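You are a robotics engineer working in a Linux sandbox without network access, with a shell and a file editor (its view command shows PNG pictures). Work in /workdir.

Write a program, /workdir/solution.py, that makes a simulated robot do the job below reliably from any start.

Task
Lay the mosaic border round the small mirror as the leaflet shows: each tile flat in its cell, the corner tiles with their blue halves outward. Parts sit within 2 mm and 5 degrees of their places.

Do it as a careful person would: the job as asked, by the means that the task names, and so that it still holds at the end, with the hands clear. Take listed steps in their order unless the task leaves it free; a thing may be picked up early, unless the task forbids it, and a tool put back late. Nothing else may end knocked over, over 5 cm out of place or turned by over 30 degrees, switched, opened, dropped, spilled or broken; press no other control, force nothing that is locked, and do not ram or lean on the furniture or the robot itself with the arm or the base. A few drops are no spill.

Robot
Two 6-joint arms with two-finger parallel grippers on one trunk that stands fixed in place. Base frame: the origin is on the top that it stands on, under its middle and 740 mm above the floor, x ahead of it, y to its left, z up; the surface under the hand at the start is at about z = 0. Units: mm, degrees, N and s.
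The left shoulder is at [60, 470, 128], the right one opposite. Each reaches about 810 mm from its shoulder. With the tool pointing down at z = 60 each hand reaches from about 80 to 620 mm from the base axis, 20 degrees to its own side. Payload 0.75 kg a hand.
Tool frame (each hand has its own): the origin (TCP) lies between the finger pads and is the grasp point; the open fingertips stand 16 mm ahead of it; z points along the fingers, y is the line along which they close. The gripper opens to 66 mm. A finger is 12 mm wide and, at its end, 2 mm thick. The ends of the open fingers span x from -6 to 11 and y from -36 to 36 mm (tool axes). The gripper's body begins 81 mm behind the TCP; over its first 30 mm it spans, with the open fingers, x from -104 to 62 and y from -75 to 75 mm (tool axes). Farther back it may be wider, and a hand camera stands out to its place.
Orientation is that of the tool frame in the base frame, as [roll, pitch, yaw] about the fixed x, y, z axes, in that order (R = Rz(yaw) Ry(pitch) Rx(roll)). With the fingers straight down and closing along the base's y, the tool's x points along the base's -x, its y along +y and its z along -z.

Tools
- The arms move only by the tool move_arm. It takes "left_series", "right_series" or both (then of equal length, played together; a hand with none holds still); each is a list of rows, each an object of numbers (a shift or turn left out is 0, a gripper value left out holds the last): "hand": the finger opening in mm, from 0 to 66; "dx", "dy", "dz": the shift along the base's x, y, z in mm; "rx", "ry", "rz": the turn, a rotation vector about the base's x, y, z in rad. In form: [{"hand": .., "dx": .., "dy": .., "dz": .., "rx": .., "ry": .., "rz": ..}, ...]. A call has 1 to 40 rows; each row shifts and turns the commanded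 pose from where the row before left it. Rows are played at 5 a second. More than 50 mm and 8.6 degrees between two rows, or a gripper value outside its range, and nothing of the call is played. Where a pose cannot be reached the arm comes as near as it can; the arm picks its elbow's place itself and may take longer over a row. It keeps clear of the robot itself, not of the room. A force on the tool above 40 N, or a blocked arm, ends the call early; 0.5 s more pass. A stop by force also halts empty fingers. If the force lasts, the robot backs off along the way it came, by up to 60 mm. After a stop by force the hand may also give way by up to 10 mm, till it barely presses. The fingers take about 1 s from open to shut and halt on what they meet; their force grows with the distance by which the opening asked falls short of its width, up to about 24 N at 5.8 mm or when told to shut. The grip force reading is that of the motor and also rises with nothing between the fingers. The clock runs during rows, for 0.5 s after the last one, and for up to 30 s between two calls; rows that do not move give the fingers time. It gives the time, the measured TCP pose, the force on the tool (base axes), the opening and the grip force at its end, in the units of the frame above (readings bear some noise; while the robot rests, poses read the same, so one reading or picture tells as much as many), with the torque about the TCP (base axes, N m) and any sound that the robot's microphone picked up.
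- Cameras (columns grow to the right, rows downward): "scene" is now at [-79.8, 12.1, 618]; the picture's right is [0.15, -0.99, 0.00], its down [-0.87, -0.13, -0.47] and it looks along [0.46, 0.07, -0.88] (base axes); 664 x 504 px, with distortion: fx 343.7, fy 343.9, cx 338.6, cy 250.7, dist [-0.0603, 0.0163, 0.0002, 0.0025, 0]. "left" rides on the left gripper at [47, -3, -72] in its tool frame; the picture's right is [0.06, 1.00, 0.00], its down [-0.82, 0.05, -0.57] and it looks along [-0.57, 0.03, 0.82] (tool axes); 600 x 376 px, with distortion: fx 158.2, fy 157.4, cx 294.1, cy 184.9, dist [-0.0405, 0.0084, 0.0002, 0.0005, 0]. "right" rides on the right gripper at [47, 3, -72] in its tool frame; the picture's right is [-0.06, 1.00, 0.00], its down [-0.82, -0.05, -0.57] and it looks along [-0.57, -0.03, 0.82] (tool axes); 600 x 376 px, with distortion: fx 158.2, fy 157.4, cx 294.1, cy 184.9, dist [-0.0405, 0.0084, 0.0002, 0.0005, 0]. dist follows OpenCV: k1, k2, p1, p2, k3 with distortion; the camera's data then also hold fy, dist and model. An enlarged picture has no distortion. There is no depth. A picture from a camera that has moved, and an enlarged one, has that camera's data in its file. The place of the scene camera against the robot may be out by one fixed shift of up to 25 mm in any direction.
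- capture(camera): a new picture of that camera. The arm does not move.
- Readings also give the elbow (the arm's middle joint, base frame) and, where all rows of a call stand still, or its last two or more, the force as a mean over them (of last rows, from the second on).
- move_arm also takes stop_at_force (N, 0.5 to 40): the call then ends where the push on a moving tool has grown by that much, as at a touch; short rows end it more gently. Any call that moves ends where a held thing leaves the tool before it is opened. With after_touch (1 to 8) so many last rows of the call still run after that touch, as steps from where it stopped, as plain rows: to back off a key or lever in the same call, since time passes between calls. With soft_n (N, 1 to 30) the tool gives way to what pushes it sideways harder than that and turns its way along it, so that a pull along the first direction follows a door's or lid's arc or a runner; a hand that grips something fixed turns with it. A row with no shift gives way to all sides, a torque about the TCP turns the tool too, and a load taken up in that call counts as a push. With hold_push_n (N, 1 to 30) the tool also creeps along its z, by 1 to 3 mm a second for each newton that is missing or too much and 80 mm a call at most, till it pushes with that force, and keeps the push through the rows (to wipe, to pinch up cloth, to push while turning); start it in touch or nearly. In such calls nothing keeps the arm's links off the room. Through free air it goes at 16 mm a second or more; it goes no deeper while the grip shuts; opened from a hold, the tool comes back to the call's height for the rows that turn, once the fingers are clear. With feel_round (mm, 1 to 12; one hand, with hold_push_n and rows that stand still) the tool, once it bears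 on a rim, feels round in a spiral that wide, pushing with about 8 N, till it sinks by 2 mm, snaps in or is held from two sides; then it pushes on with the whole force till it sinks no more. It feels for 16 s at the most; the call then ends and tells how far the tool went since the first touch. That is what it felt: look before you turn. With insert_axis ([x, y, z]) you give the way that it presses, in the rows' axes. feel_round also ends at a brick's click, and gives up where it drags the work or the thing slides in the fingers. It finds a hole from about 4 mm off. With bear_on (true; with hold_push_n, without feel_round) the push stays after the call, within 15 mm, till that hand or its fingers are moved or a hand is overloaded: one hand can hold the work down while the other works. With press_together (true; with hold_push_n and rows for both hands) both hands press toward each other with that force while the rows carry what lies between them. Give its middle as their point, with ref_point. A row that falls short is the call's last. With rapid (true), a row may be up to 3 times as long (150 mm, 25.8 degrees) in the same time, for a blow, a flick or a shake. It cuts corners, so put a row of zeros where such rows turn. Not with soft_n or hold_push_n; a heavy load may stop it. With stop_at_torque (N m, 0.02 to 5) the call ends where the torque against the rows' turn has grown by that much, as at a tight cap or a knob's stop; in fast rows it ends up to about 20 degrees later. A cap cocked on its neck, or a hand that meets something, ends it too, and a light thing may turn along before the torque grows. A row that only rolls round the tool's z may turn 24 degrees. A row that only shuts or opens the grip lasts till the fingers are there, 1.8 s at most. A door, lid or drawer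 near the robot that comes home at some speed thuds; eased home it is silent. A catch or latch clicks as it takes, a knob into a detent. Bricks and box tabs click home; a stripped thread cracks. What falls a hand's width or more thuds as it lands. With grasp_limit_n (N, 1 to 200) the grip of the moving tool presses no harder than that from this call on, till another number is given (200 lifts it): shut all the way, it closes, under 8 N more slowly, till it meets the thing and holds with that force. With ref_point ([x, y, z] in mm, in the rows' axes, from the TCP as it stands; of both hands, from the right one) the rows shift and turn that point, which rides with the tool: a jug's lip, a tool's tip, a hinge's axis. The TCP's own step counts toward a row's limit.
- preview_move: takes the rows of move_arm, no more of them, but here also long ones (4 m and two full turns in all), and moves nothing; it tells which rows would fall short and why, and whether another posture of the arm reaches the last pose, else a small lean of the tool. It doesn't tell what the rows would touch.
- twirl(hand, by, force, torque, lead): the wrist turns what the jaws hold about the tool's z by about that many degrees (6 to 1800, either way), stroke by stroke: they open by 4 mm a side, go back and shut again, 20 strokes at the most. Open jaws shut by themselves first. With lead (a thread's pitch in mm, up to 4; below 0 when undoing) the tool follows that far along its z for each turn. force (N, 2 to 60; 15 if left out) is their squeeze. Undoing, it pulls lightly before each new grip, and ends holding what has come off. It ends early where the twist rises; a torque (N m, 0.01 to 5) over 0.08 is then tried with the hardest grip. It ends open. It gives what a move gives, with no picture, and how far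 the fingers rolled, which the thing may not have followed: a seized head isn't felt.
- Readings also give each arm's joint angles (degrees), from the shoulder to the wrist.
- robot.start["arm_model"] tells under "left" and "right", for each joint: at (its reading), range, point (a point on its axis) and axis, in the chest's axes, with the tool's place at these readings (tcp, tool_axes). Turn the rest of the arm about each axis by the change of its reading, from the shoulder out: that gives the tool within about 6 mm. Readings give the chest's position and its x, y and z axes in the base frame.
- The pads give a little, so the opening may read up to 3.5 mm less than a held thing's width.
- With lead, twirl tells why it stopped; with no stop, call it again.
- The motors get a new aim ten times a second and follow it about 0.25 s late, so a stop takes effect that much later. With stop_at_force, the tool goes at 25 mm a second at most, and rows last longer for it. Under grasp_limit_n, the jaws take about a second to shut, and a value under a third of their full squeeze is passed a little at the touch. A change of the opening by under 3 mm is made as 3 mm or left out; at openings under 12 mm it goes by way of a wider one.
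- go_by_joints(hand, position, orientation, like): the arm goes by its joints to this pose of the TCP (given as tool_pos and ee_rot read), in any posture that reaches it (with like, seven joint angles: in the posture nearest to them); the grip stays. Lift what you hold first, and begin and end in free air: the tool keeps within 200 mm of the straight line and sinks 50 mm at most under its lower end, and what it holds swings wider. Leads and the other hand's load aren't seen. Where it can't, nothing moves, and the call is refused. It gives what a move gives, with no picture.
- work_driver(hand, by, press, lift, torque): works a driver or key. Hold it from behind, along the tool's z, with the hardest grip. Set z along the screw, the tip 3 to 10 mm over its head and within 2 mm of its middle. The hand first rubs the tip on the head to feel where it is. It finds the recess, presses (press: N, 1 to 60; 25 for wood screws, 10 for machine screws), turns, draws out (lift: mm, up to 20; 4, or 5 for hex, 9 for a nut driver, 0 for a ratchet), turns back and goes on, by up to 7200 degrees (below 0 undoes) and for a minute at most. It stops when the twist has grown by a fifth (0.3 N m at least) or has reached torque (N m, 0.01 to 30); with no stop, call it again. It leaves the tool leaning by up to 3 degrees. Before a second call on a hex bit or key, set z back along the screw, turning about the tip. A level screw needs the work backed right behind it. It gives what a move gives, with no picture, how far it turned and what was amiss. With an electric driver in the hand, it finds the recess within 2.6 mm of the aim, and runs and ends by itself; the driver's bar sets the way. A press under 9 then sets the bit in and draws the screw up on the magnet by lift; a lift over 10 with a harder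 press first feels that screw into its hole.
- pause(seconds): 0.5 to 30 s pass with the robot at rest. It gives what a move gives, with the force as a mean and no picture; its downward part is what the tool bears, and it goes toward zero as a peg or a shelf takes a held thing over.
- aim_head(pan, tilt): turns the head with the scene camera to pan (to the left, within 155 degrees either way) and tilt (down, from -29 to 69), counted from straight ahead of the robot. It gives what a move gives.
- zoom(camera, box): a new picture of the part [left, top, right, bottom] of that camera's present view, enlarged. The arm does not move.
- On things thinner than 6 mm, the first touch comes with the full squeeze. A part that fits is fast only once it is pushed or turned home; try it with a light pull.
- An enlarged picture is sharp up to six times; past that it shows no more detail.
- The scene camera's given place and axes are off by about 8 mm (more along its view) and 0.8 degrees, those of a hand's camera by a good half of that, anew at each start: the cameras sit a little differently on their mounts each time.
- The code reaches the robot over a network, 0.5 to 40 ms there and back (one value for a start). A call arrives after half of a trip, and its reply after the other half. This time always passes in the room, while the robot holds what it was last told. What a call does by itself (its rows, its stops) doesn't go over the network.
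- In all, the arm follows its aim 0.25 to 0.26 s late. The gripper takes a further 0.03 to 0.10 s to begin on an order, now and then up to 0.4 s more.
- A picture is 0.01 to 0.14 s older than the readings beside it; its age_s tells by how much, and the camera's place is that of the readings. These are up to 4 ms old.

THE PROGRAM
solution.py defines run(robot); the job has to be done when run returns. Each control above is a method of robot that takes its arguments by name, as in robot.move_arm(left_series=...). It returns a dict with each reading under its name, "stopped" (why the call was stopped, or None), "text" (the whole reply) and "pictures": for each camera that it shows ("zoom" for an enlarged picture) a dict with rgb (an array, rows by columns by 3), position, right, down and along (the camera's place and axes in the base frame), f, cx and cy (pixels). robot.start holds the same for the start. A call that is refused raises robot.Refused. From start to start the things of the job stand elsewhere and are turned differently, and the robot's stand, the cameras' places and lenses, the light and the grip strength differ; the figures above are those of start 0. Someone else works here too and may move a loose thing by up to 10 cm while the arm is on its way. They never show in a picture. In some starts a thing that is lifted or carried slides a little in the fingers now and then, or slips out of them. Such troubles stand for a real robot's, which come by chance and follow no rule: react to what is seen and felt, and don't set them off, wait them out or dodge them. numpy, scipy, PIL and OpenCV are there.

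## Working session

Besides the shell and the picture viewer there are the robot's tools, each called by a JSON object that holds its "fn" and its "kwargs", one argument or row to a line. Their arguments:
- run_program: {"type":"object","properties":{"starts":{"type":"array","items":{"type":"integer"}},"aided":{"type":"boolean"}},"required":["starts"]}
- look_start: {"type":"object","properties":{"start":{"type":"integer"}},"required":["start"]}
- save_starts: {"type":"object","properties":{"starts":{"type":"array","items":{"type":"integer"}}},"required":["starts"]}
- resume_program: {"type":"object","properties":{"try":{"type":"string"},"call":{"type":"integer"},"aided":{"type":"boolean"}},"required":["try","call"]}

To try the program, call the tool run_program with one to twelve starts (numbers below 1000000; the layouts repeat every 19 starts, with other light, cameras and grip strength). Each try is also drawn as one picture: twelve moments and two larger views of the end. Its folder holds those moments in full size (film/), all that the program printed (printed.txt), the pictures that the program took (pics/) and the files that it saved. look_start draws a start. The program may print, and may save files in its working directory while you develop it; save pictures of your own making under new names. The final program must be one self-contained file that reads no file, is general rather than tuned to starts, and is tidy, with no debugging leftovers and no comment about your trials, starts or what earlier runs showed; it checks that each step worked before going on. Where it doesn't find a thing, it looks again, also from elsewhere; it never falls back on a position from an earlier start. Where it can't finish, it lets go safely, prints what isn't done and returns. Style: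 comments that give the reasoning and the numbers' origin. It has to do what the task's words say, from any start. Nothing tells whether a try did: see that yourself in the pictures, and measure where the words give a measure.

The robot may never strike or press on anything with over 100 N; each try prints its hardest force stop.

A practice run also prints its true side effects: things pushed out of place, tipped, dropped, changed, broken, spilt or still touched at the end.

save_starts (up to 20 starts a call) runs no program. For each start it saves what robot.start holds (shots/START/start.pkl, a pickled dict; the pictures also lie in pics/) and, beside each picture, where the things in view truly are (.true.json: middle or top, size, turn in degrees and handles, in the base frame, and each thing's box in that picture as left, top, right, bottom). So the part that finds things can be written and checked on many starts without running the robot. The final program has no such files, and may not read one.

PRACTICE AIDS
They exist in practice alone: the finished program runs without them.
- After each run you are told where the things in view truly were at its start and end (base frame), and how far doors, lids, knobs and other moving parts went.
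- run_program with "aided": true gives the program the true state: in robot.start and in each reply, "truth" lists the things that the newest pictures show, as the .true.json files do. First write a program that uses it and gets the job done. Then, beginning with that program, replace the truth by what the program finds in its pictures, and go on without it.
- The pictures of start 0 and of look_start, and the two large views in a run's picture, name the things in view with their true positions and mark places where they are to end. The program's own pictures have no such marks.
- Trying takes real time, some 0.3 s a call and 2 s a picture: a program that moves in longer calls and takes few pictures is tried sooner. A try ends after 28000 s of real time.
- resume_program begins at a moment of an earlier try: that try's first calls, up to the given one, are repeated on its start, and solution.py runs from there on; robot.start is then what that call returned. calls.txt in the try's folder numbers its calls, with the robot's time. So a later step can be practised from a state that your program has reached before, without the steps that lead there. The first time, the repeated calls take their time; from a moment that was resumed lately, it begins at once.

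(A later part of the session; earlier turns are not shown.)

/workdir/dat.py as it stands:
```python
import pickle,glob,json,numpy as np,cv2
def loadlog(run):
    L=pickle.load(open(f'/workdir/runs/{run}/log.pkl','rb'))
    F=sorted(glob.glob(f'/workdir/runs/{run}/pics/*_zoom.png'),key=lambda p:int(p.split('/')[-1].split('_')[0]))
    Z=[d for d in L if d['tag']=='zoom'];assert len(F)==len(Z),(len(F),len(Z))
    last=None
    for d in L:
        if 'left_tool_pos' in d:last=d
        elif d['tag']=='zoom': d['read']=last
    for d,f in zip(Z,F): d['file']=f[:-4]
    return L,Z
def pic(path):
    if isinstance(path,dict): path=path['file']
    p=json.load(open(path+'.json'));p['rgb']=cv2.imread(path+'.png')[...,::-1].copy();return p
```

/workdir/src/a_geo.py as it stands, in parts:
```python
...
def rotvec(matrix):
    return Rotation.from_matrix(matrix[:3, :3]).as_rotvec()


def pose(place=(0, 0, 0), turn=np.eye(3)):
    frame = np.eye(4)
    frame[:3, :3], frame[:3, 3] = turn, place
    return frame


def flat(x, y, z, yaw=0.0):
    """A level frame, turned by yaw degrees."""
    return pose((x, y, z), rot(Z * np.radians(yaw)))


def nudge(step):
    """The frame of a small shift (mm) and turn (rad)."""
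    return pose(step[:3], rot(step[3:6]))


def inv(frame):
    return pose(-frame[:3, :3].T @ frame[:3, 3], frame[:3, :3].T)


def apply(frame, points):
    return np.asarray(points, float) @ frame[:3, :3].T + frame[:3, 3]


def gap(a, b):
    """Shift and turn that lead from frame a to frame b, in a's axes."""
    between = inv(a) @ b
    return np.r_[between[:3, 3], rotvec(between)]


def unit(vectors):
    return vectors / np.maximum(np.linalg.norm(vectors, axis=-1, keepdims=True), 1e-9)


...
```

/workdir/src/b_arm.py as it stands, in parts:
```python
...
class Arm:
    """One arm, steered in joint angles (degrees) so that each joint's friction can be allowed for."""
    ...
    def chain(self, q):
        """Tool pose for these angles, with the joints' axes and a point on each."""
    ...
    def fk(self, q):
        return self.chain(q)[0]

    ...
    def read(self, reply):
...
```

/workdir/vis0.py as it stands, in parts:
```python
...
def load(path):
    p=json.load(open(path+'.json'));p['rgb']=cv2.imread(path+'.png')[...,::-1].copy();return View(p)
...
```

View /tmp/a.png

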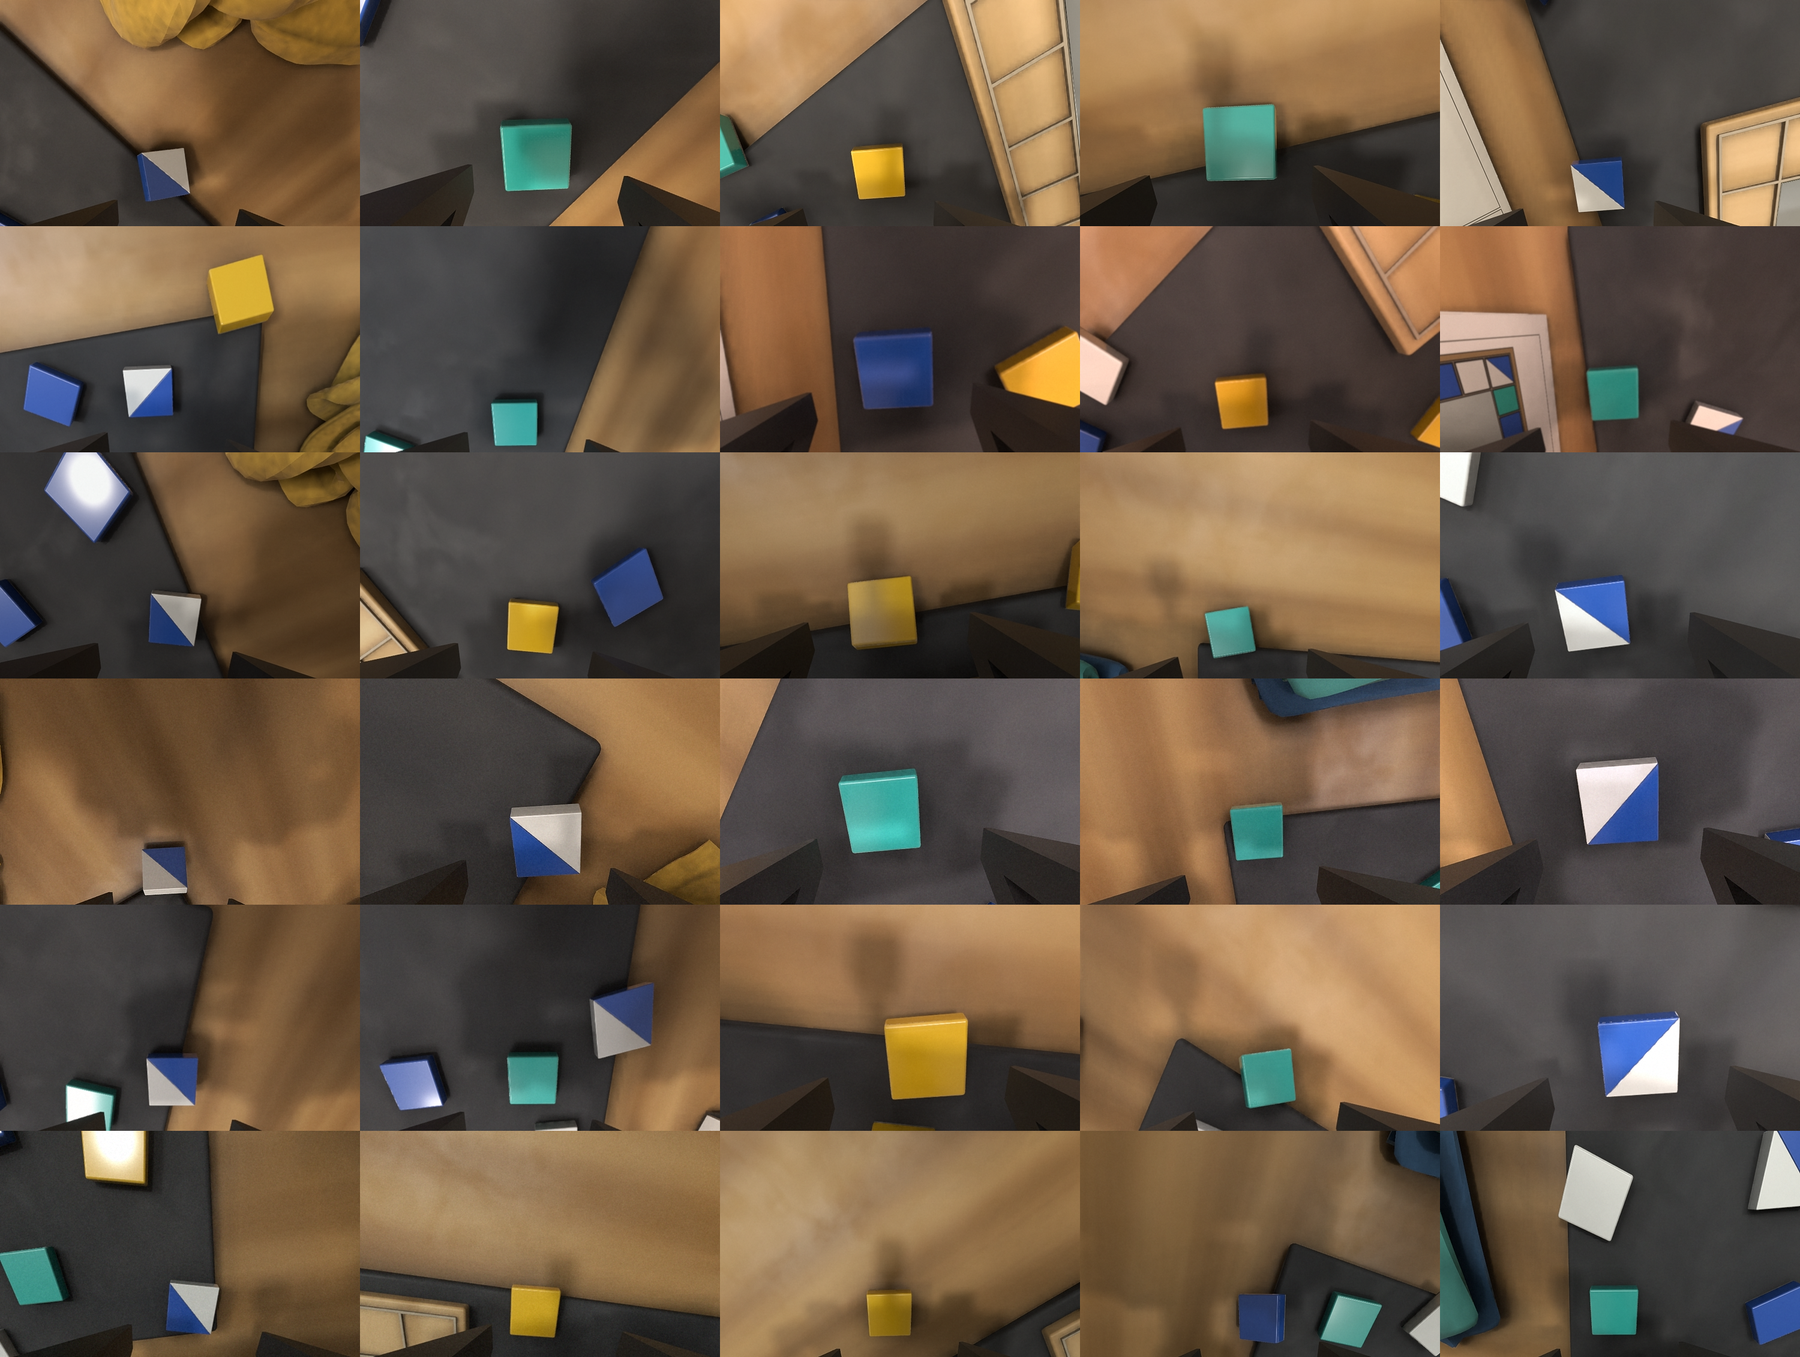

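```bash
cd /workdir
cat > src/c_view.py <<'EOF'


class View:
    """An enlarged hand-camera picture: a plain pinhole, with the camera's pose as the motors read it."""

    def __init__(self, picture):
        self.rgb = np.asarray(picture["rgb"], np.float32)
        self.f, self.middle = picture["f"], np.array([picture["cx"], picture["cy"]]) + PIXEL_ORIGIN
        axes = np.array([picture["right"], picture["down"], picture["along"]]).T
        self.read_pose = pose(picture["position"], Rotation.from_matrix(axes).as_matrix())
        self.size = np.array(self.rgb.shape[1::-1])

    def pixels(self, points):
        return self.f * points[..., :2] / np.maximum(points[..., 2:], 1e-3) + self.middle

    def rays(self, pixels):
        flat_part = (np.asarray(pixels, float) - self.middle) / self.f
        return np.concatenate([flat_part, np.ones_like(flat_part[..., :1])], -1)

    def inside(self, pixels, margin=2):
        return ((pixels > margin) & (pixels < self.size - 1 - margin)).all(-1)

    def sample(self, pixels, image=None):
        image = self.rgb if image is None else image
        where = pixels.reshape(-1, pixels.shape[-2], 2).astype(np.float32)
        values = cv2.remap(image, where, None, cv2.INTER_LINEAR, borderMode=cv2.BORDER_REPLICATE)
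        return values.reshape(pixels.shape[:-1] + image.shape[2:])

    def across(self, frame, points, along, outward):
        """Pixels of edge points, the edges' unit normals in the picture, and pixels per mm along these."""
        seen = self.pixels(apply(frame, points))
        tangent = unit(self.pixels(apply(frame, points + along)) - seen)
        normal = tangent[:, ::-1] * [1, -1]
        scale = ((self.pixels(apply(frame, points + 0.1 * outward)) - seen) * normal).sum(-1) * 10
        return seen, normal * np.where(scale < 0, -1, 1)[:, None], abs(scale)

    def misfit(self, frame, points, found, normal):
        """How far (px) found edge pixels lie from the model's, and how a nudge of the frame moves the model's."""
        at = apply(frame, points)
        pull = self.f / at[:, 2:] * np.c_[normal, -(normal * at[:, :2]).sum(1) / at[:, 2]] @ frame[:3, :3]
        return ((found - self.pixels(at)) * normal).sum(1), np.c_[pull, np.cross(points, pull)]


PIXEL_ORIGIN = 0.0


def peak(response, offsets):
    """Place and height of each row's highest value, between samples by a parabola."""
    rows, best = np.arange(len(response)), response.argmax(1)
    inner = np.clip(best, 1, response.shape[1] - 2)
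    a, b, c = (response[rows, inner + k] for k in (-1, 0, 1))
    part = np.clip(0.5 * (a - c) / np.minimum(a - 2 * b + c, -1e-9), -1, 1)
    return offsets[inner] + part * (offsets[1] - offsets[0]), np.where(best == inner, b, 0)
EOF
cat > dev_board.py <<'EOF'
exec(open('/workdir/src/a_geo.py').read()+open('/workdir/src/b_arm.py').read()+open('/workdir/src/c_view.py').read())
from scipy.ndimage import gaussian_filter1d
PITCH=31.0
def rib_samples():
    P=[];A=[]
    cells=[(i,j) for i in range(6) for j in range(5) if i in(0,5) or j in(0,4)]
    seen=set()
    for i,j in cells:
        c=np.array([(i-2.5)*PITCH,(j-2)*PITCH,0])
        for di,dj in((1,0),(-1,0),(0,1),(0,-1)):
            o=(i+di,j+dj)
            if (o,(i,j)) in seen: continue
            seen.add(((i,j),o))
            if o not in cells and 0<=o[0]<6 and 0<=o[1]<5: continue
            n=np.array([di,dj,0.]);t=np.cross(Z,n)
            for s in(-10,-5,0,5,10): P.append(c+n*PITCH/2+t*s);A.append(n)
    return np.array(P),np.array(A)
RP,RN=rib_samples();RT=np.cross(Z,RN)
def measure(v,T,reach):
    seen,normal,scale=v.across(T,RP,RT,RN)
    ok=v.inside(seen,4)&(apply(T,RP)[:,2]>20)&(scale>0.5)
    P,N,Tt,seen,normal,scale=RP[ok],RN[ok],RT[ok],seen[ok],normal[ok],scale[ok]
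    if len(P)<6: return None
    step=0.15;t=np.arange(-reach-3.3,reach+3.31,step)
    G=P[:,None,None]+np.array([-1.7,0,1.7])[None,:,None,None]*Tt[:,None,None]+t[None,None,:,None]*N[:,None,None]
    c=v.sample(v.pixels(apply(T,G))).mean(1)
    warm=(c[...,0]+c[...,1])/2+1
    k=np.median(c[...,2]/warm,axis=1,keepdims=True)
    F=(c[...,2]-k*warm)/np.median(warm,axis=1,keepdims=True)
    S=gaussian_filter1d(F,0.45/step,axis=1);m=int(round(1.8/step))
    L,C,R=S[:,:-2*m],S[:,m:-m],S[:,2*m:];tt=t[m:-m]
    resp=C-(L+R)/2-1.0*abs(L-R)*0
    good=(abs(L)<0.09)&(abs(R)<0.09)&(abs(tt)<=reach)
    off,h=peak(np.where(gaussian_filter1d(good*1.,1,axis=1)>0.01,resp,0),tt)
    ok=(h>0.03)&(h<0.3)&(np.median(warm,axis=1)>30)&(abs(k[:,0]-np.median(k[h>0.03]))<0.15) if (h>0.03).any() else h>1
    return P[ok],v.pixels(apply(T,P+off[:,None]*N))[ok],normal[ok],scale[ok],h[ok]
def fit(v,T,reaches=(8,6,3,1.5,1),prior=(10,10,10,.1,.1,.1)):
    T0=T
    for reach in reaches:
        m=measure(v,T,reach)
        if m is None or len(m[0])<10: return None
        P,found,normal,scale,h=m
        sig=np.hypot(0.2,0.05*scale)
        for it in range(6):
            r,J=v.misfit(T,P,found,normal)
            w=1/(1+(r/np.maximum(2*sig,scale*reach/2/(1+it)**1.5))**2)**2/sig**2
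            H=J.T@(J*w[:,None])+np.diag(1/np.array(prior)**2)
            T=T@nudge(np.linalg.solve(H,J.T@(w*r)+gap(T,T0)/np.array(prior)**2))
    r,J=v.misfit(T,P,found,normal)
    return T,r/scale,P,np.linalg.inv(H),h,found
if __name__=='__main__':
    from dat import *;import sys,time
    np.set_printoptions(precision=2,suppress=True,linewidth=200)
    out=[]
    for s in (0,18,3,10,15,12):
        L,Zs=loadlog(f'008_start{s}')
        B=[t for d in L for t in d.get('truth') or [] if 'board' in t['name']][0]
        W=flat(*B['centre'][:2],24,B['yaw']); 
        for h in('left','right'):
            corr=np.eye(4);row=[]
            for d in Zs:
                if d['hand']!=h or d['kind'] not in('board',):continue
                v=View(pic(d));T0=inv(v.read_pose)@W
                best=None
                for dx in ((0,0),(8,0),(-8,0),(0,8),(0,-8),(14,0),(-14,0),(0,14),(0,-14)):
                    f=fit(v,corr@T0@flat(*dx,0))
                    if f and (best is None or (abs(f[1])<0.3).sum()>(abs(best[1])<0.3).sum()): best=f
                if best is None: row.append('-');continue
                n=(abs(best[1])<0.3).sum()
                row.append('%d/%d %.2f'%(n,len(best[1]),np.median(abs(best[1]))))
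                if n>25 and n>0.7*len(best[1]):
                    out.append(dict(s=s,h=h,d=d,T=best[0],cov=best[3],W=W,read=v.read_pose,B=B))
            print(s,h,' | '.join(row))
    pickle.dump(out,open('/tmp/boardfits.pkl','wb'))
EOF
time python3 dev_board.py
```

```text
0 left 90/103 0.09 | 187/191 0.04 | 89/110 0.10 | 101/101 0.03 | 78/100 0.10 | 93/95 0.03 | 81/109 0.12 | 75/78 0.04 | 111/159 0.15 | 120/125 0.04 | 125/138 0.09 | 90/90 0.04 | 92/127 0.14 | 146/148 0.04 | 110/124 0.07 | 84/85 0.03 | 93/118 0.16 | 95/97 0.04 | 101/120 0.11 | 47/49 0.02
0 right 101/137 0.15 | 183/187 0.04 | 114/130 0.09 | 98/100 0.03 | 88/101 0.09 | 94/96 0.03 | 91/116 0.13 | 68/70 0.02 | 110/158 0.14 | 107/108 0.02 | 117/131 0.08 | 70/71 0.04 | 97/123 0.12 | 137/137 0.03 | 100/128 0.11 | 68/68 0.03 | 97/122 0.14 | 96/97 0.04 | 99/116 0.08 | 43/45 0.01
18 left 72/81 0.09 | 190/191 0.04 | 101/118 0.08 | 100/100 0.02 | 92/99 0.06 | 87/87 0.03 | 88/95 0.08 | 66/66 0.03 | 97/111 0.10 | 114/115 0.03 | 136/144 0.07 | 90/90 0.03 | 124/134 0.07 | 158/161 0.03 | 98/105 0.06 | 86/86 0.02 | 82/87 0.09 | 92/92 0.03 | 125/132 0.06 | 44/44 0.02
18 right 33/35 0.08 | 171/180 0.05 | 52/56 0.05 | 100/100 0.02 | 54/59 0.06 | 107/107 0.03 | 73/79 0.06 | 74/74 0.02 | 77/82 0.06 | 136/137 0.03 | 98/103 0.07 | 78/80 0.03 | 69/75 0.10 | 156/157 0.05 | 80/86 0.09 | 74/74 0.02 | 40/40 0.08 | 119/120 0.04 | 89/91 0.06 | 62/62 0.03
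3 left 101/130 0.14 | 182/184 0.03 | 103/121 0.08 | 89/91 0.03 | 93/111 0.10 | 90/90 0.03 | 100/122 0.10 | 72/72 0.02 | 105/125 0.09 | 128/129 0.05 | 126/131 0.09 | 58/59 0.02 | 86/108 0.11 | 127/129 0.04 | 100/121 0.10 | 65/67 0.02 | 91/113 0.11 | 87/87 0.03 | 135/151 0.07 | 62/62 0.02
3 right 84/110 0.11 | 95/98 0.03 | 105/115 0.10 | 108/109 0.03 | 91/121 0.15 | 74/74 0.01 | 110/132 0.11 | 118/118 0.02 | 120/133 0.09 | 65/67 0.04 | 76/100 0.08 | 126/132 0.03 | 71/96 0.11 | 52/52 0.02 | 86/95 0.09 | 116/117 0.04 | 135/155 0.08 | 76/78 0.02
10 left 106/138 0.12 | 194/197 0.05 | 108/131 0.11 | 100/100 0.03 | 91/113 0.10 | 102/105 0.05 | 39/78 0.31 | 81/82 0.06 | 127/165 0.14 | 140/143 0.05 | 128/148 0.08 | 82/86 0.03 | 130/172 0.15 | 170/175 0.04 | 102/123 0.09 | 80/81 0.03 | 99/123 0.11 | 107/108 0.04 | 122/146 0.10 | 57/57 0.02
10 right 102/155 0.17 | 170/182 0.05 | 99/118 0.09 | 91/91 0.03 | 83/101 0.09 | 104/106 0.03 | 97/121 0.09 | 76/78 0.02 | 133/164 0.11 | 141/148 0.03 | 113/122 0.07 | 61/61 0.03 | 123/142 0.11 | 156/158 0.05 | 113/137 0.10 | 63/65 0.02 | 80/98 0.12 | 118/121 0.04 | 102/119 0.08 | 48/49 0.02
15 left 66/76 0.09 | 176/181 0.04 | 86/99 0.09 | 92/92 0.03 | 99/112 0.10 | 100/101 0.03 | 89/95 0.09 | 73/74 0.04 | 128/153 0.13 | 139/144 0.04 | 120/137 0.08 | 76/78 0.04 | 105/120 0.08 | 165/166 0.03 | 127/136 0.09 | 74/74 0.02 | 75/76 0.09 | 113/113 0.04 | 120/127 0.05 | 59/59 0.02
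15 right 107/121 0.11 | 174/175 0.05 | 135/150 0.09 | 77/82 0.02 | 92/96 0.06 | 79/79 0.03 | 108/113 0.08 | 62/63 0.02 | 137/154 0.08 | 119/121 0.02 | 97/109 0.09 | 53/54 0.03 | 106/124 0.10 | 133/134 0.02 | 104/118 0.08 | 68/68 0.02 | 110/139 0.13 | 76/76 0.03 | 94/108 0.06 | 32/32 0.02
12 left 73/100 0.13 | 161/166 0.04 | 99/119 0.09 | 99/99 0.03 | 94/104 0.08 | 99/100 0.03 | 83/110 0.13 | 65/69 0.04 | 108/138 0.15 | 113/113 0.04 | 112/121 0.07 | 62/64 0.04 | 90/111 0.11 | 134/137 0.03 | 108/132 0.15 | 72/72 0.02 | 68/77 0.15 | 85/90 0.04 | 106/127 0.08 | 47/47 0.02
12 right 93/115 0.13 | 99/99 0.03 | 88/109 0.10 | 104/105 0.04 | 89/113 0.14 | 80/80 0.03 | 120/161 0.12 | 129/130 0.03 | 122/138 0.09 | 82/82 0.03 | 135/154 0.11 | 184/185 0.04 | 91/119 0.13 | 69/69 0.02 | 83/108 0.12 | 111/112 0.04 | 110/128 0.10 | 53/54 0.01
real	0m58.843s
user	0m56.219s
sys	0m1.444s
```

```bash
cd /workdir; cat > an6.py <<'EOF'
from dev_board import *
from dat import *
from scipy.optimize import least_squares
np.set_printoptions(precision=2,suppress=True,linewidth=220)
O=pickle.load(open('/tmp/boardfits.pkl','rb'))
class Rb: pass
for s in (0,3,15,12,10):
    L,_=loadlog(f'008_start{s}');rb=Rb();rb.start=L[0]
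    for h in('left','right'):
        a=Arm(rb,h)
        D=[o for o in O if o['s']==s and o['h']==h and o['d']['box'][0]==150]
        if s==0:
          for o in D:
            true=o['W']@inv(o['T']);print(s,h,o['d']['q'],true[:3,3]-o['read'][:3,3],np.degrees(rotvec(true[:3,:3]@o['read'][:3,:3].T)),np.sqrt(np.diag(o['cov']))[:3])
        # camera given relative to tool
        Xs=[inv(a.fk(o['d']['q']))@o['read'] for o in D]
        X0=Xs[0]@nudge(np.mean([gap(Xs[0],x) for x in Xs],0))
        ways={d['n']:d['way'] for d in L if 'way' in d}
        def feats(o):
            q=o['d']['q'];F,ax,pt=a.chain(q)
            r1=np.linalg.norm((pt[4]-pt[1])[:2])/500;r2=np.linalg.norm((pt[4]-pt[2])[:2])/300
            return r1,r2,ways[o['d']['read']['n']]
        def model(x,o,mode):
            r1,r2,way=feats(o)
            dq=x[:6]+np.array([0,x[15]*r1,x[16]*r2,0,0,0])*(mode>=1)+x[17:23]*way*(mode>=2)
            C=a.fk(o['d']['q']+dq)@X0@nudge(x[6:12]*[1,1,1,.01745,.01745,.01745])
            return inv(C)@o['W']@flat(x[12],x[13],0,x[14])
        for mode in(0,1,2):
            pri=np.r_[[3]*6,[6]*3,[.6]*3,.4,.4,.4,3,3,[.3]*6]
            def res(x,raw=False):
                R=[gap(inv(o['T']),inv(model(x,o,mode)))*[1,1,1,57.3,57.3,57.3] for o in D]
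                if raw: return np.array(R)
                return np.r_[(np.array(R)/[.4,.4,.4,.15,.15,.15]).ravel(),x/pri]
            r=least_squares(res,np.zeros(23));R=res(r.x,True)
            print(s,h,mode,'rms',np.sqrt((R**2).mean(0)),'dq',r.x[:6],'cam',r.x[6:12],r.x[15:17] if mode else '',r.x[17:23] if mode>1 else '')
EOF
python3 an6.py
```

```text
0 left [63.47 32.69 55.28  0.03 92.28 63.33] [-6.82 -5.02  0.23] [ 1.68 -4.18 -2.04] [0.01 0.02 0.03]
0 left [66.16 20.03 87.13  0.02 72.63 66.01] [-5.91 -2.93  0.88] [ 1.28 -4.06 -3.58] [0.02 0.02 0.06]
0 left [55.45 29.64 72.12  0.2  78.38 55.37] [-6.65 -4.74  0.7 ] [ 2.14 -3.85 -3.14] [0.02 0.03 0.07]
0 left [ 59.87  24.43  86.15   0.03  69.37 -30.19] [-2.83 -1.88  5.8 ] [ 1.93 -3.2  -3.85] [0.03 0.02 0.19]
0 left [ 66.52  25.24  75.49  -0.1   79.5  -23.41] [-3.85 -1.03  5.2 ] [ 1.24 -3.77 -3.06] [0.02 0.01 0.05]
0 left [ 64.35  38.83  61.95  -0.05  79.32 -95.48] [-1.83 -4.34  7.98] [ 2.09 -3.17 -3.01] [0.02 0.03 0.04]
0 left [ 61.83  26.8   72.12  -0.12  81.09 151.9 ] [-3.43 -7.46  2.4 ] [ 2.51 -3.98 -2.88] [0.02 0.02 0.03]
0 left [70.91 35.9  66.89  0.1  77.35 71.14] [-7.82 -4.34  0.94] [ 1.29 -4.25 -3.2 ] [0.02 0.03 0.09]
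0 left [59.93  5.13 98.21  0.06 76.23 59.97] [-3.04 -2.34  0.77] [ 1.75 -3.83 -3.31] [0.03 0.04 0.07]
0 left [59.83 24.84 86.69  0.22 68.6  59.71] [-6.26 -3.7   1.05] [ 1.85 -3.73 -3.89] [0.04 0.03 0.1 ]
0 left 0 rms [0.52 0.34 0.43 0.11 0.11 0.06] dq [ 1.55  0.37 -0.58 -4.34  0.3  -0.62] cam [-2.52 -0.7  -5.25 -0.32 -0.27 -0.13]  
0 left 1 rms [0.57 0.32 0.32 0.1  0.13 0.07] dq [ 1.54  0.85 -0.55 -4.34  0.16 -0.63] cam [-2.48 -0.08 -6.14 -0.34 -0.28 -0.14] [-0.39  0.02] 
0 left 2 rms [0.42 0.42 0.28 0.09 0.14 0.07] dq [ 1.55  0.9  -0.75 -4.34  0.21 -0.6 ] cam [-2.4  -0.18 -6.07 -0.34 -0.28 -0.15] [-0.43  0.17] [ 0.03  0.03  0.05  0.02 -0.01  0.03]
0 right [64.39 39.8  43.04  0.05 97.62 64.55] [ 3.25  9.51 -5.21] [-1.68 -0.85 -1.81] [0.02 0.02 0.03]
0 right [67.41 24.49 80.06  0.08 75.38 67.44] [ 3.55  7.96 -5.34] [-1.47 -0.87 -1.29] [0.01 0.02 0.06]
0 right [57.17 34.39 64.11  0.04 81.52 57.22] [ 3.06  8.56 -4.67] [-1.63 -0.56 -1.42] [0.02 0.03 0.06]
0 right [ 61.51  28.53  79.22   0.13  72.02 -28.37] [-7.37  0.3  -2.69] [-1.75 -0.73 -1.24] [0.03 0.02 0.22]
0 right [ 67.77  30.32  67.06  -0.02  82.66 -22.17] [-7.66  0.69 -3.1 ] [-1.83 -1.03 -1.48] [0.02 0.01 0.06]
0 right [ 65.56  45.07  50.61  -0.05  84.41 -94.38] [-2.67 -8.48 -2.64] [-1.91 -0.98 -1.5 ] [0.02 0.03 0.03]
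0 right [ 63.32  32.02  63.49  -0.07  84.18 153.38] [11.16 -2.2  -5.35] [-1.65 -1.01 -1.52] [0.02 0.02 0.03]
0 right [71.91 41.91 56.23  0.08 81.78 71.85] [ 3.41  8.55 -5.42] [-1.68 -1.04 -1.58] [0.02 0.03 0.11]
0 right [62.    9.63 92.27  0.1  77.81 61.83] [ 3.55  8.   -5.24] [-1.5  -0.75 -1.32] [0.02 0.04 0.06]
0 right [61.69 28.88 80.13  0.04 71.01 61.63] [ 3.16  8.04 -4.78] [-1.68 -0.65 -1.21] [0.04 0.03 0.09]
0 right 0 rms [0.34 0.29 0.39 0.07 0.11 0.07] dq [ 0.2   0.46 -0.14 -1.6   0.78  1.95] cam [8.1  0.11 1.08 0.14 0.05 0.05]  
0 right 1 rms [0.37 0.27 0.31 0.06 0.13 0.08] dq [ 0.19  0.92 -0.84 -1.6   0.64  1.94] cam [8.06 0.74 0.17 0.14 0.06 0.05] [-0.37  0.78] 
0 right 2 rms [0.26 0.24 0.31 0.07 0.14 0.08] dq [ 0.19  1.03 -1.1  -1.62  0.7   1.92] cam [8.   0.62 0.29 0.13 0.06 0.05] [-0.45  0.96] [ 0.01  0.04  0.06 -0.06 -0.01 -0.01]
3 left 0 rms [0.47 0.46 0.27 0.08 0.1  0.07] dq [-0.34 -0.53  0.42  1.68 -0.64  0.46] cam [1.6  2.71 5.65 0.17 0.06 0.  ]  
3 left 1 rms [0.45 0.42 0.28 0.1  0.1  0.07] dq [-0.34 -1.    0.    1.68 -0.54  0.49] cam [1.56 2.21 6.37 0.19 0.07 0.01] [0.4  0.41] 
3 left 2 rms [0.41 0.36 0.2  0.09 0.11 0.05] dq [-0.33 -0.85 -0.25  1.67 -0.56  0.52] cam [1.68 2.25 6.33 0.18 0.07 0.01] [0.22 0.72] [ 0.04  0.01 -0.03  0.04 -0.    0.01]
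3 right 0 rms [0.45 0.58 0.51 0.07 0.1  0.07] dq [-1.31 -1.28  0.05  4.24  0.47  0.74] cam [ 2.76 -1.57  5.85  0.45  0.14  0.11]  
3 right 1 rms [0.45 0.52 0.54 0.06 0.09 0.07] dq [-1.31 -1.86  0.42  4.24  0.55  0.76] cam [ 2.79 -2.02  6.51  0.46  0.13  0.1 ] [ 0.46 -0.39] 
3 right 2 rms [0.33 0.45 0.44 0.07 0.11 0.07] dq [-1.31 -1.99 -0.26  4.26  0.4   0.73] cam [ 2.74 -1.57  5.93  0.45  0.14  0.11] [0.58 0.47] [ 0.04 -0.04 -0.07 -0.05 -0.01  0.05]
15 left 0 rms [0.43 0.35 0.21 0.06 0.11 0.05] dq [-0.37 -0.73  0.93  2.1  -1.57 -4.68] cam [ 1.7  -2.22  0.15  0.16  0.02  0.23]  
15 left 1 rms [0.39 0.29 0.14 0.07 0.09 0.06] dq [-0.38 -1.56  0.57  2.08 -1.35 -4.65] cam [ 1.64 -3.27  1.66  0.18  0.04  0.24] [0.68 0.31] 
15 left 2 rms [0.36 0.26 0.1  0.07 0.1  0.05] dq [-0.37 -1.56  0.44  2.08 -1.36 -4.64] cam [ 1.73 -3.27  1.68  0.18  0.05  0.24] [0.66 0.47] [ 0.03 -0.   -0.02  0.01 -0.    0.  ]
15 right 0 rms [0.16 0.18 0.39 0.07 0.07 0.01] dq [-0.78  0.14 -0.2   0.6   1.65  0.67] cam [-5.1  -1.43 10.8  -0.25 -0.28 -0.11]  
15 right 1 rms [0.21 0.17 0.21 0.06 0.09 0.03] dq [-0.78  0.95 -1.    0.61  1.44  0.64] cam [-5.17 -0.43  9.35 -0.26 -0.27 -0.1 ] [-0.64  0.9 ] 
15 right 2 rms [0.17 0.17 0.21 0.06 0.08 0.04] dq [-0.79  0.93 -1.19  0.61  1.47  0.59] cam [-5.2  -0.48  9.44 -0.26 -0.26 -0.1 ] [-0.63  1.07] [ 0.02  0.    0.01  0.04 -0.01  0.03]
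12 left 0 rms [0.42 0.27 0.34 0.08 0.11 0.07] dq [-1.84 -0.2  -0.05  3.53  1.71 -1.34] cam [-9.73  2.32  2.44 -0.06  0.1   0.24]  
12 left 1 rms [0.4  0.29 0.32 0.08 0.1  0.07] dq [-1.84 -0.26 -0.48  3.53  1.68 -1.34] cam [-9.74  2.4   2.32 -0.06  0.1   0.24] [0.06 0.5 ] 
12 left 2 rms [0.33 0.22 0.2  0.08 0.11 0.06] dq [-1.84 -0.17 -0.37  3.54  1.66 -1.32] cam [-9.62  2.47  2.21 -0.07  0.1   0.23] [-0.04  0.39] [ 0.05  0.02  0.02  0.02 -0.01  0.03]
12 right 0 rms [0.19 0.23 0.23 0.09 0.09 0.07] dq [ 0.98 -0.22 -0.07 -1.81 -0.58 -0.96] cam [-3.72 -3.1  -6.36  0.6  -0.01 -0.02]  
12 right 1 rms [0.16 0.23 0.23 0.09 0.08 0.07] dq [ 0.98 -0.46 -0.82 -1.81 -0.56 -0.96] cam [-3.71 -3.32 -6.06  0.6  -0.02 -0.02] [0.19 0.77] 
12 right 2 rms [0.14 0.2  0.24 0.09 0.07 0.05] dq [ 0.98 -0.62 -1.06 -1.81 -0.41 -0.99] cam [-3.77 -3.84 -5.31  0.6  -0.03 -0.03] [0.31 0.89] [ 0.01 -0.01  0.01 -0.   -0.04  0.03]
10 left 0 rms [0.34 0.3  0.24 0.12 0.11 0.06] dq [ 2.    0.24  0.27 -3.95 -2.16 -3.98] cam [ -0.29  -3.29 -10.6   -0.2    0.01   0.21]  
10 left 1 rms [0.34 0.3  0.24 0.12 0.11 0.05] dq [ 2.    0.1  -0.02 -3.95 -2.12 -3.99] cam [ -0.3   -3.48 -10.34  -0.2    0.01   0.21] [0.11 0.31] 
10 left 2 rms [0.33 0.3  0.23 0.12 0.11 0.05] dq [ 2.    0.16 -0.08 -3.95 -2.12 -3.99] cam [ -0.29  -3.48 -10.34  -0.2    0.01   0.21] [0.05 0.36] [ 0.    0.01  0.   -0.01 -0.    0.01]
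10 right 0 rms [0.33 0.29 0.3  0.07 0.08 0.04] dq [ 0.91 -0.53  1.03  0.61 -3.38  1.16] cam [-0.51  4.58  2.89  0.25 -0.    0.06]  
10 right 1 rms [0.29 0.25 0.15 0.06 0.04 0.03] dq [ 0.91 -1.51  0.77  0.6  -3.05  1.17] cam [-0.42  3.18  4.86  0.27 -0.02  0.05] [0.81 0.16] 
10 right 2 rms [0.28 0.21 0.14 0.07 0.04 0.04] dq [ 0.91 -1.53  0.67  0.6  -3.06  1.14] cam [-0.47  3.18  4.89  0.27 -0.02  0.04] [0.83 0.28] [ 0.01 -0.01 -0.    0.01 -0.02  0.01]
```

```bash
cd /workdir; ls; ls src runs; cat src/a_geo.py src/b_arm.py
```

```text
an1.py
an2.py
an3.py
an4.py
an5.py
an6.py
dat.py
dev_board.py
explib.py
kin.py
mont.py
pics
plot.py
runs
shots
solution.py
src
start0
vis0.py
runs:
002_start1
003_start0
004_start0
005_start0
005_start18
005_start3
005_start6
006_start16
006_start2
007_start2
008_start0
008_start10
008_start12
008_start15
008_start18
008_start3

src:
a_geo.py
b_arm.py
c_view.py
exp1.py
x_log.py
import cv2
import numpy as np
from scipy.spatial.transform import Rotation

X, Y, Z = np.eye(3)


def rot(vector):
    """Rotation matrix of a rotation vector in radians."""
    return cv2.Rodrigues(np.asarray(vector, float))[0]


def rotvec(matrix):
    return Rotation.from_matrix(matrix[:3, :3]).as_rotvec()


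def pose(place=(0, 0, 0), turn=np.eye(3)):
    frame = np.eye(4)
    frame[:3, :3], frame[:3, 3] = turn, place
    return frame


def flat(x, y, z, yaw=0.0):
    """A level frame, turned by yaw degrees."""
    return pose((x, y, z), rot(Z * np.radians(yaw)))


def nudge(step):
    """The frame of a small shift (mm) and turn (rad)."""
    return pose(step[:3], rot(step[3:6]))


def inv(frame):
    return pose(-frame[:3, :3].T @ frame[:3, 3], frame[:3, :3].T)


def apply(frame, points):
    return np.asarray(points, float) @ frame[:3, :3].T + frame[:3, 3]


def gap(a, b):
    """Shift and turn that lead from frame a to frame b, in a's axes."""
    between = inv(a) @ b
    return np.r_[between[:3, 3], rotvec(between)]


def unit(vectors):
    return vectors / np.maximum(np.linalg.norm(vectors, axis=-1, keepdims=True), 1e-9)


def yaw_of(frame):
    return np.degrees(np.arctan2(frame[1, 0] - frame[0, 1], frame[0, 0] + frame[1, 1]))


def tilt_of(frame):
    return np.degrees(np.arccos(np.clip(abs(frame[2, 2]), 0, 1)))


def wrap(angle, period=360.0):
    return (angle + period / 2) % period - period / 2


# The tool pointing straight down, fingers closing along y, hand camera on the -x side.
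DOWN = pose(turn=np.diag([-1.0, 1.0, -1.0]))


class Trouble(Exception):
    """A step has failed in a way that the caller may try again."""


class Arm:
    """One arm, steered in joint angles (degrees) so that each joint's friction can be allowed for."""

    JOINTS = [0, 1, 3, 4, 5, 6]  # the third of the seven readings is a joint that this arm lacks

    def __init__(self, robot, name):
        self.robot, self.name = robot, name
        self.side = 1 if name == "left" else -1
        model, chest = robot.start["arm_model"][name], np.array(robot.start["chest position"])
        self.at = np.array(model["at"])[self.JOINTS]
        self.points = np.array(model["point"])[self.JOINTS] + chest
        self.axes = unit(np.array(model["axis"])[self.JOINTS])
        self.tool = pose(model["tcp"] + chest, Rotation.from_matrix(np.array(model["tool_axes"]).T).as_matrix())
        self.shoulder = self.points[1]
        self.drift = np.zeros(6)
        self.aim = self.aim_q = None
        self.read(robot.start)

    def chain(self, q):
        """Tool pose for these angles, with the joints' axes and a point on each."""
        frame, axes, points = np.eye(4), np.empty((6, 3)), np.empty((6, 3))
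        for i, angle in enumerate(np.radians(q - self.at)):
            axes[i], points[i] = frame[:3, :3] @ self.axes[i], apply(frame, self.points[i])
            turn = rot(self.axes[i] * angle)
            frame = frame @ pose(self.points[i] - turn @ self.points[i], turn)
        return frame @ self.tool, axes, points

    def fk(self, q):
        return self.chain(q)[0]

    def jacobian(self, q):
        """Tool pose, and its motion (mm, rad; base axes) for one degree of each joint."""
        frame, axes, points = self.chain(q)
        return frame, np.radians(np.vstack([np.cross(axes, frame[:3, 3] - points).T, axes.T]))

    def ik(self, goal, q=None):
        """Angles for a tool pose, near q or else with the elbow up; None if out of reach."""
        fresh = q is None
        if fresh:
            out = goal[:3, 3] - 190 * goal[:3, 2] - self.shoulder
            swing = np.degrees(np.arctan2(-self.side * out[1], out[0]))
            q = np.array([swing, 10, 90, 0, 80, swing + self.side * yaw_of(goal @ DOWN)])
        for _ in range(25):
            frame, jac = self.jacobian(q)
            step = np.linalg.solve(jac, np.r_[goal[:3, 3] - frame[:3, 3], rotvec(goal[:3, :3] @ frame[:3, :3].T)])
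            q = q + step * min(1.0, 20 / max(abs(step).max(), 1e-9))
            if abs(step).max() < 1e-3:
                if fresh:
                    q[5] = wrap(q[5])
                return q
        return None

    def room(self, q):
        """How many degrees these angles stay within what the arm may safely do."""
        if q is None:
            return -99.0
        elbow_out = self.side * self.chain(q)[2][2, 1] - abs(self.shoulder[1])
        return min(q[2] - 27, 119 - q[4], q[4] - 20, 169 - abs(q[5]), 60 - abs(q[3]), (35 - elbow_out) / 5)

    def read(self, reply):
        self.reply = reply
        name = self.name
        self.pose = pose(reply[name + "_tool_pos"],
                         Rotation.from_euler("xyz", reply[name + "_ee_rot"], degrees=True).as_matrix())
        rough = np.array(reply[name + "_joint angles"], float)[self.JOINTS]
        fine = self.ik(self.pose, rough)
        self.q = rough if fine is None else fine
        self.opening = reply[name + "_opening"]

    def band(self, q):
        """Middle and half width of each joint's dead band: where it rests, less where it is told to be."""
        reach = np.linalg.norm((self.chain(q)[2][4] - self.shoulder)[:2])
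        middle = np.array([0, 0.003 * reach, 0.35, 0, 0.03, 0])
        return middle + self.drift, np.array([0.15, 0.25 + 0.002 * reach, 0.3, 0.1, 0.17, 0.2])

    def anchor(self, goal):
        """Go to a pose in free air by an absolute move, after which the commanded pose is known."""
        q = self.ik(goal)
        self.read(self.robot.go_by_joints(hand=self.name, position=goal[:3, 3].tolist(),
                                          orientation=Rotation.from_matrix(goal[:3, :3]).as_euler("xyz", degrees=True).tolist(),
                                          like=np.insert(q, 2, 0).tolist()))
        self.aim, self.aim_q, self.drift = goal, q, np.zeros(6)

    def follow(self, path, grip=None, **options):
        """Play a list of joint angles. Each joint is led by its dead band on the side it moves to."""
        rows, before, start = [], self.q, self.q
        way = np.zeros(6)
        for q in path:
            moving = abs(q - before) > 0.01
            way = np.where(moving, np.sign(q - before), way)
            middle, half = self.band(q)
            aim_q = q - middle + way * half
            aim = self.fk(aim_q)
            shift, turn = aim[:3, 3] - self.aim[:3, 3], rotvec(aim[:3, :3] @ self.aim[:3, :3].T)
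            parts = int(max(np.linalg.norm(shift) / 49.5, np.linalg.norm(turn) / 0.149)) + 1
            rows += [dict(zip(("dx", "dy", "dz", "rx", "ry", "rz"), (np.r_[shift, turn] / parts).tolist()))
                     for _ in range(parts)]
            self.aim, self.aim_q, before = aim, aim_q, q
        if grip is not None:
            rows[0]["hand"] = float(grip)
        for first in range(0, len(rows), 40):
            reply = self.robot.move_arm(**{self.name + "_series": rows[first:first + 40]}, **options)
            self.read(reply)
            if reply["stopped"] or "out of reach" in reply["text"]:
                raise Trouble(reply["stopped"] or "out of reach")
        return way

    def line(self, start, goal, speed=40.0):
        """Joint angles along a straight line of the tool, at most speed mm and 8 degrees apart."""
        a, b = self.fk(start)[:3, 3], self.fk(goal)[:3, 3]
        swing = abs((goal - start)[5] - (goal - start)[0]) + abs((goal - start)[3]) + abs((goal - start)[[1, 2, 4]].sum())
        count = int(max(np.linalg.norm(b - a) / speed, swing / 8)) + 1
        path = []
        for share in np.arange(1, count) / count:
            seed = start + share * (goal - start)
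            q = self.ik(pose(a + share * (b - a), self.fk(seed)[:3, :3]), seed)
            path.append(seed if q is None else q)
        return path + [goal]
```

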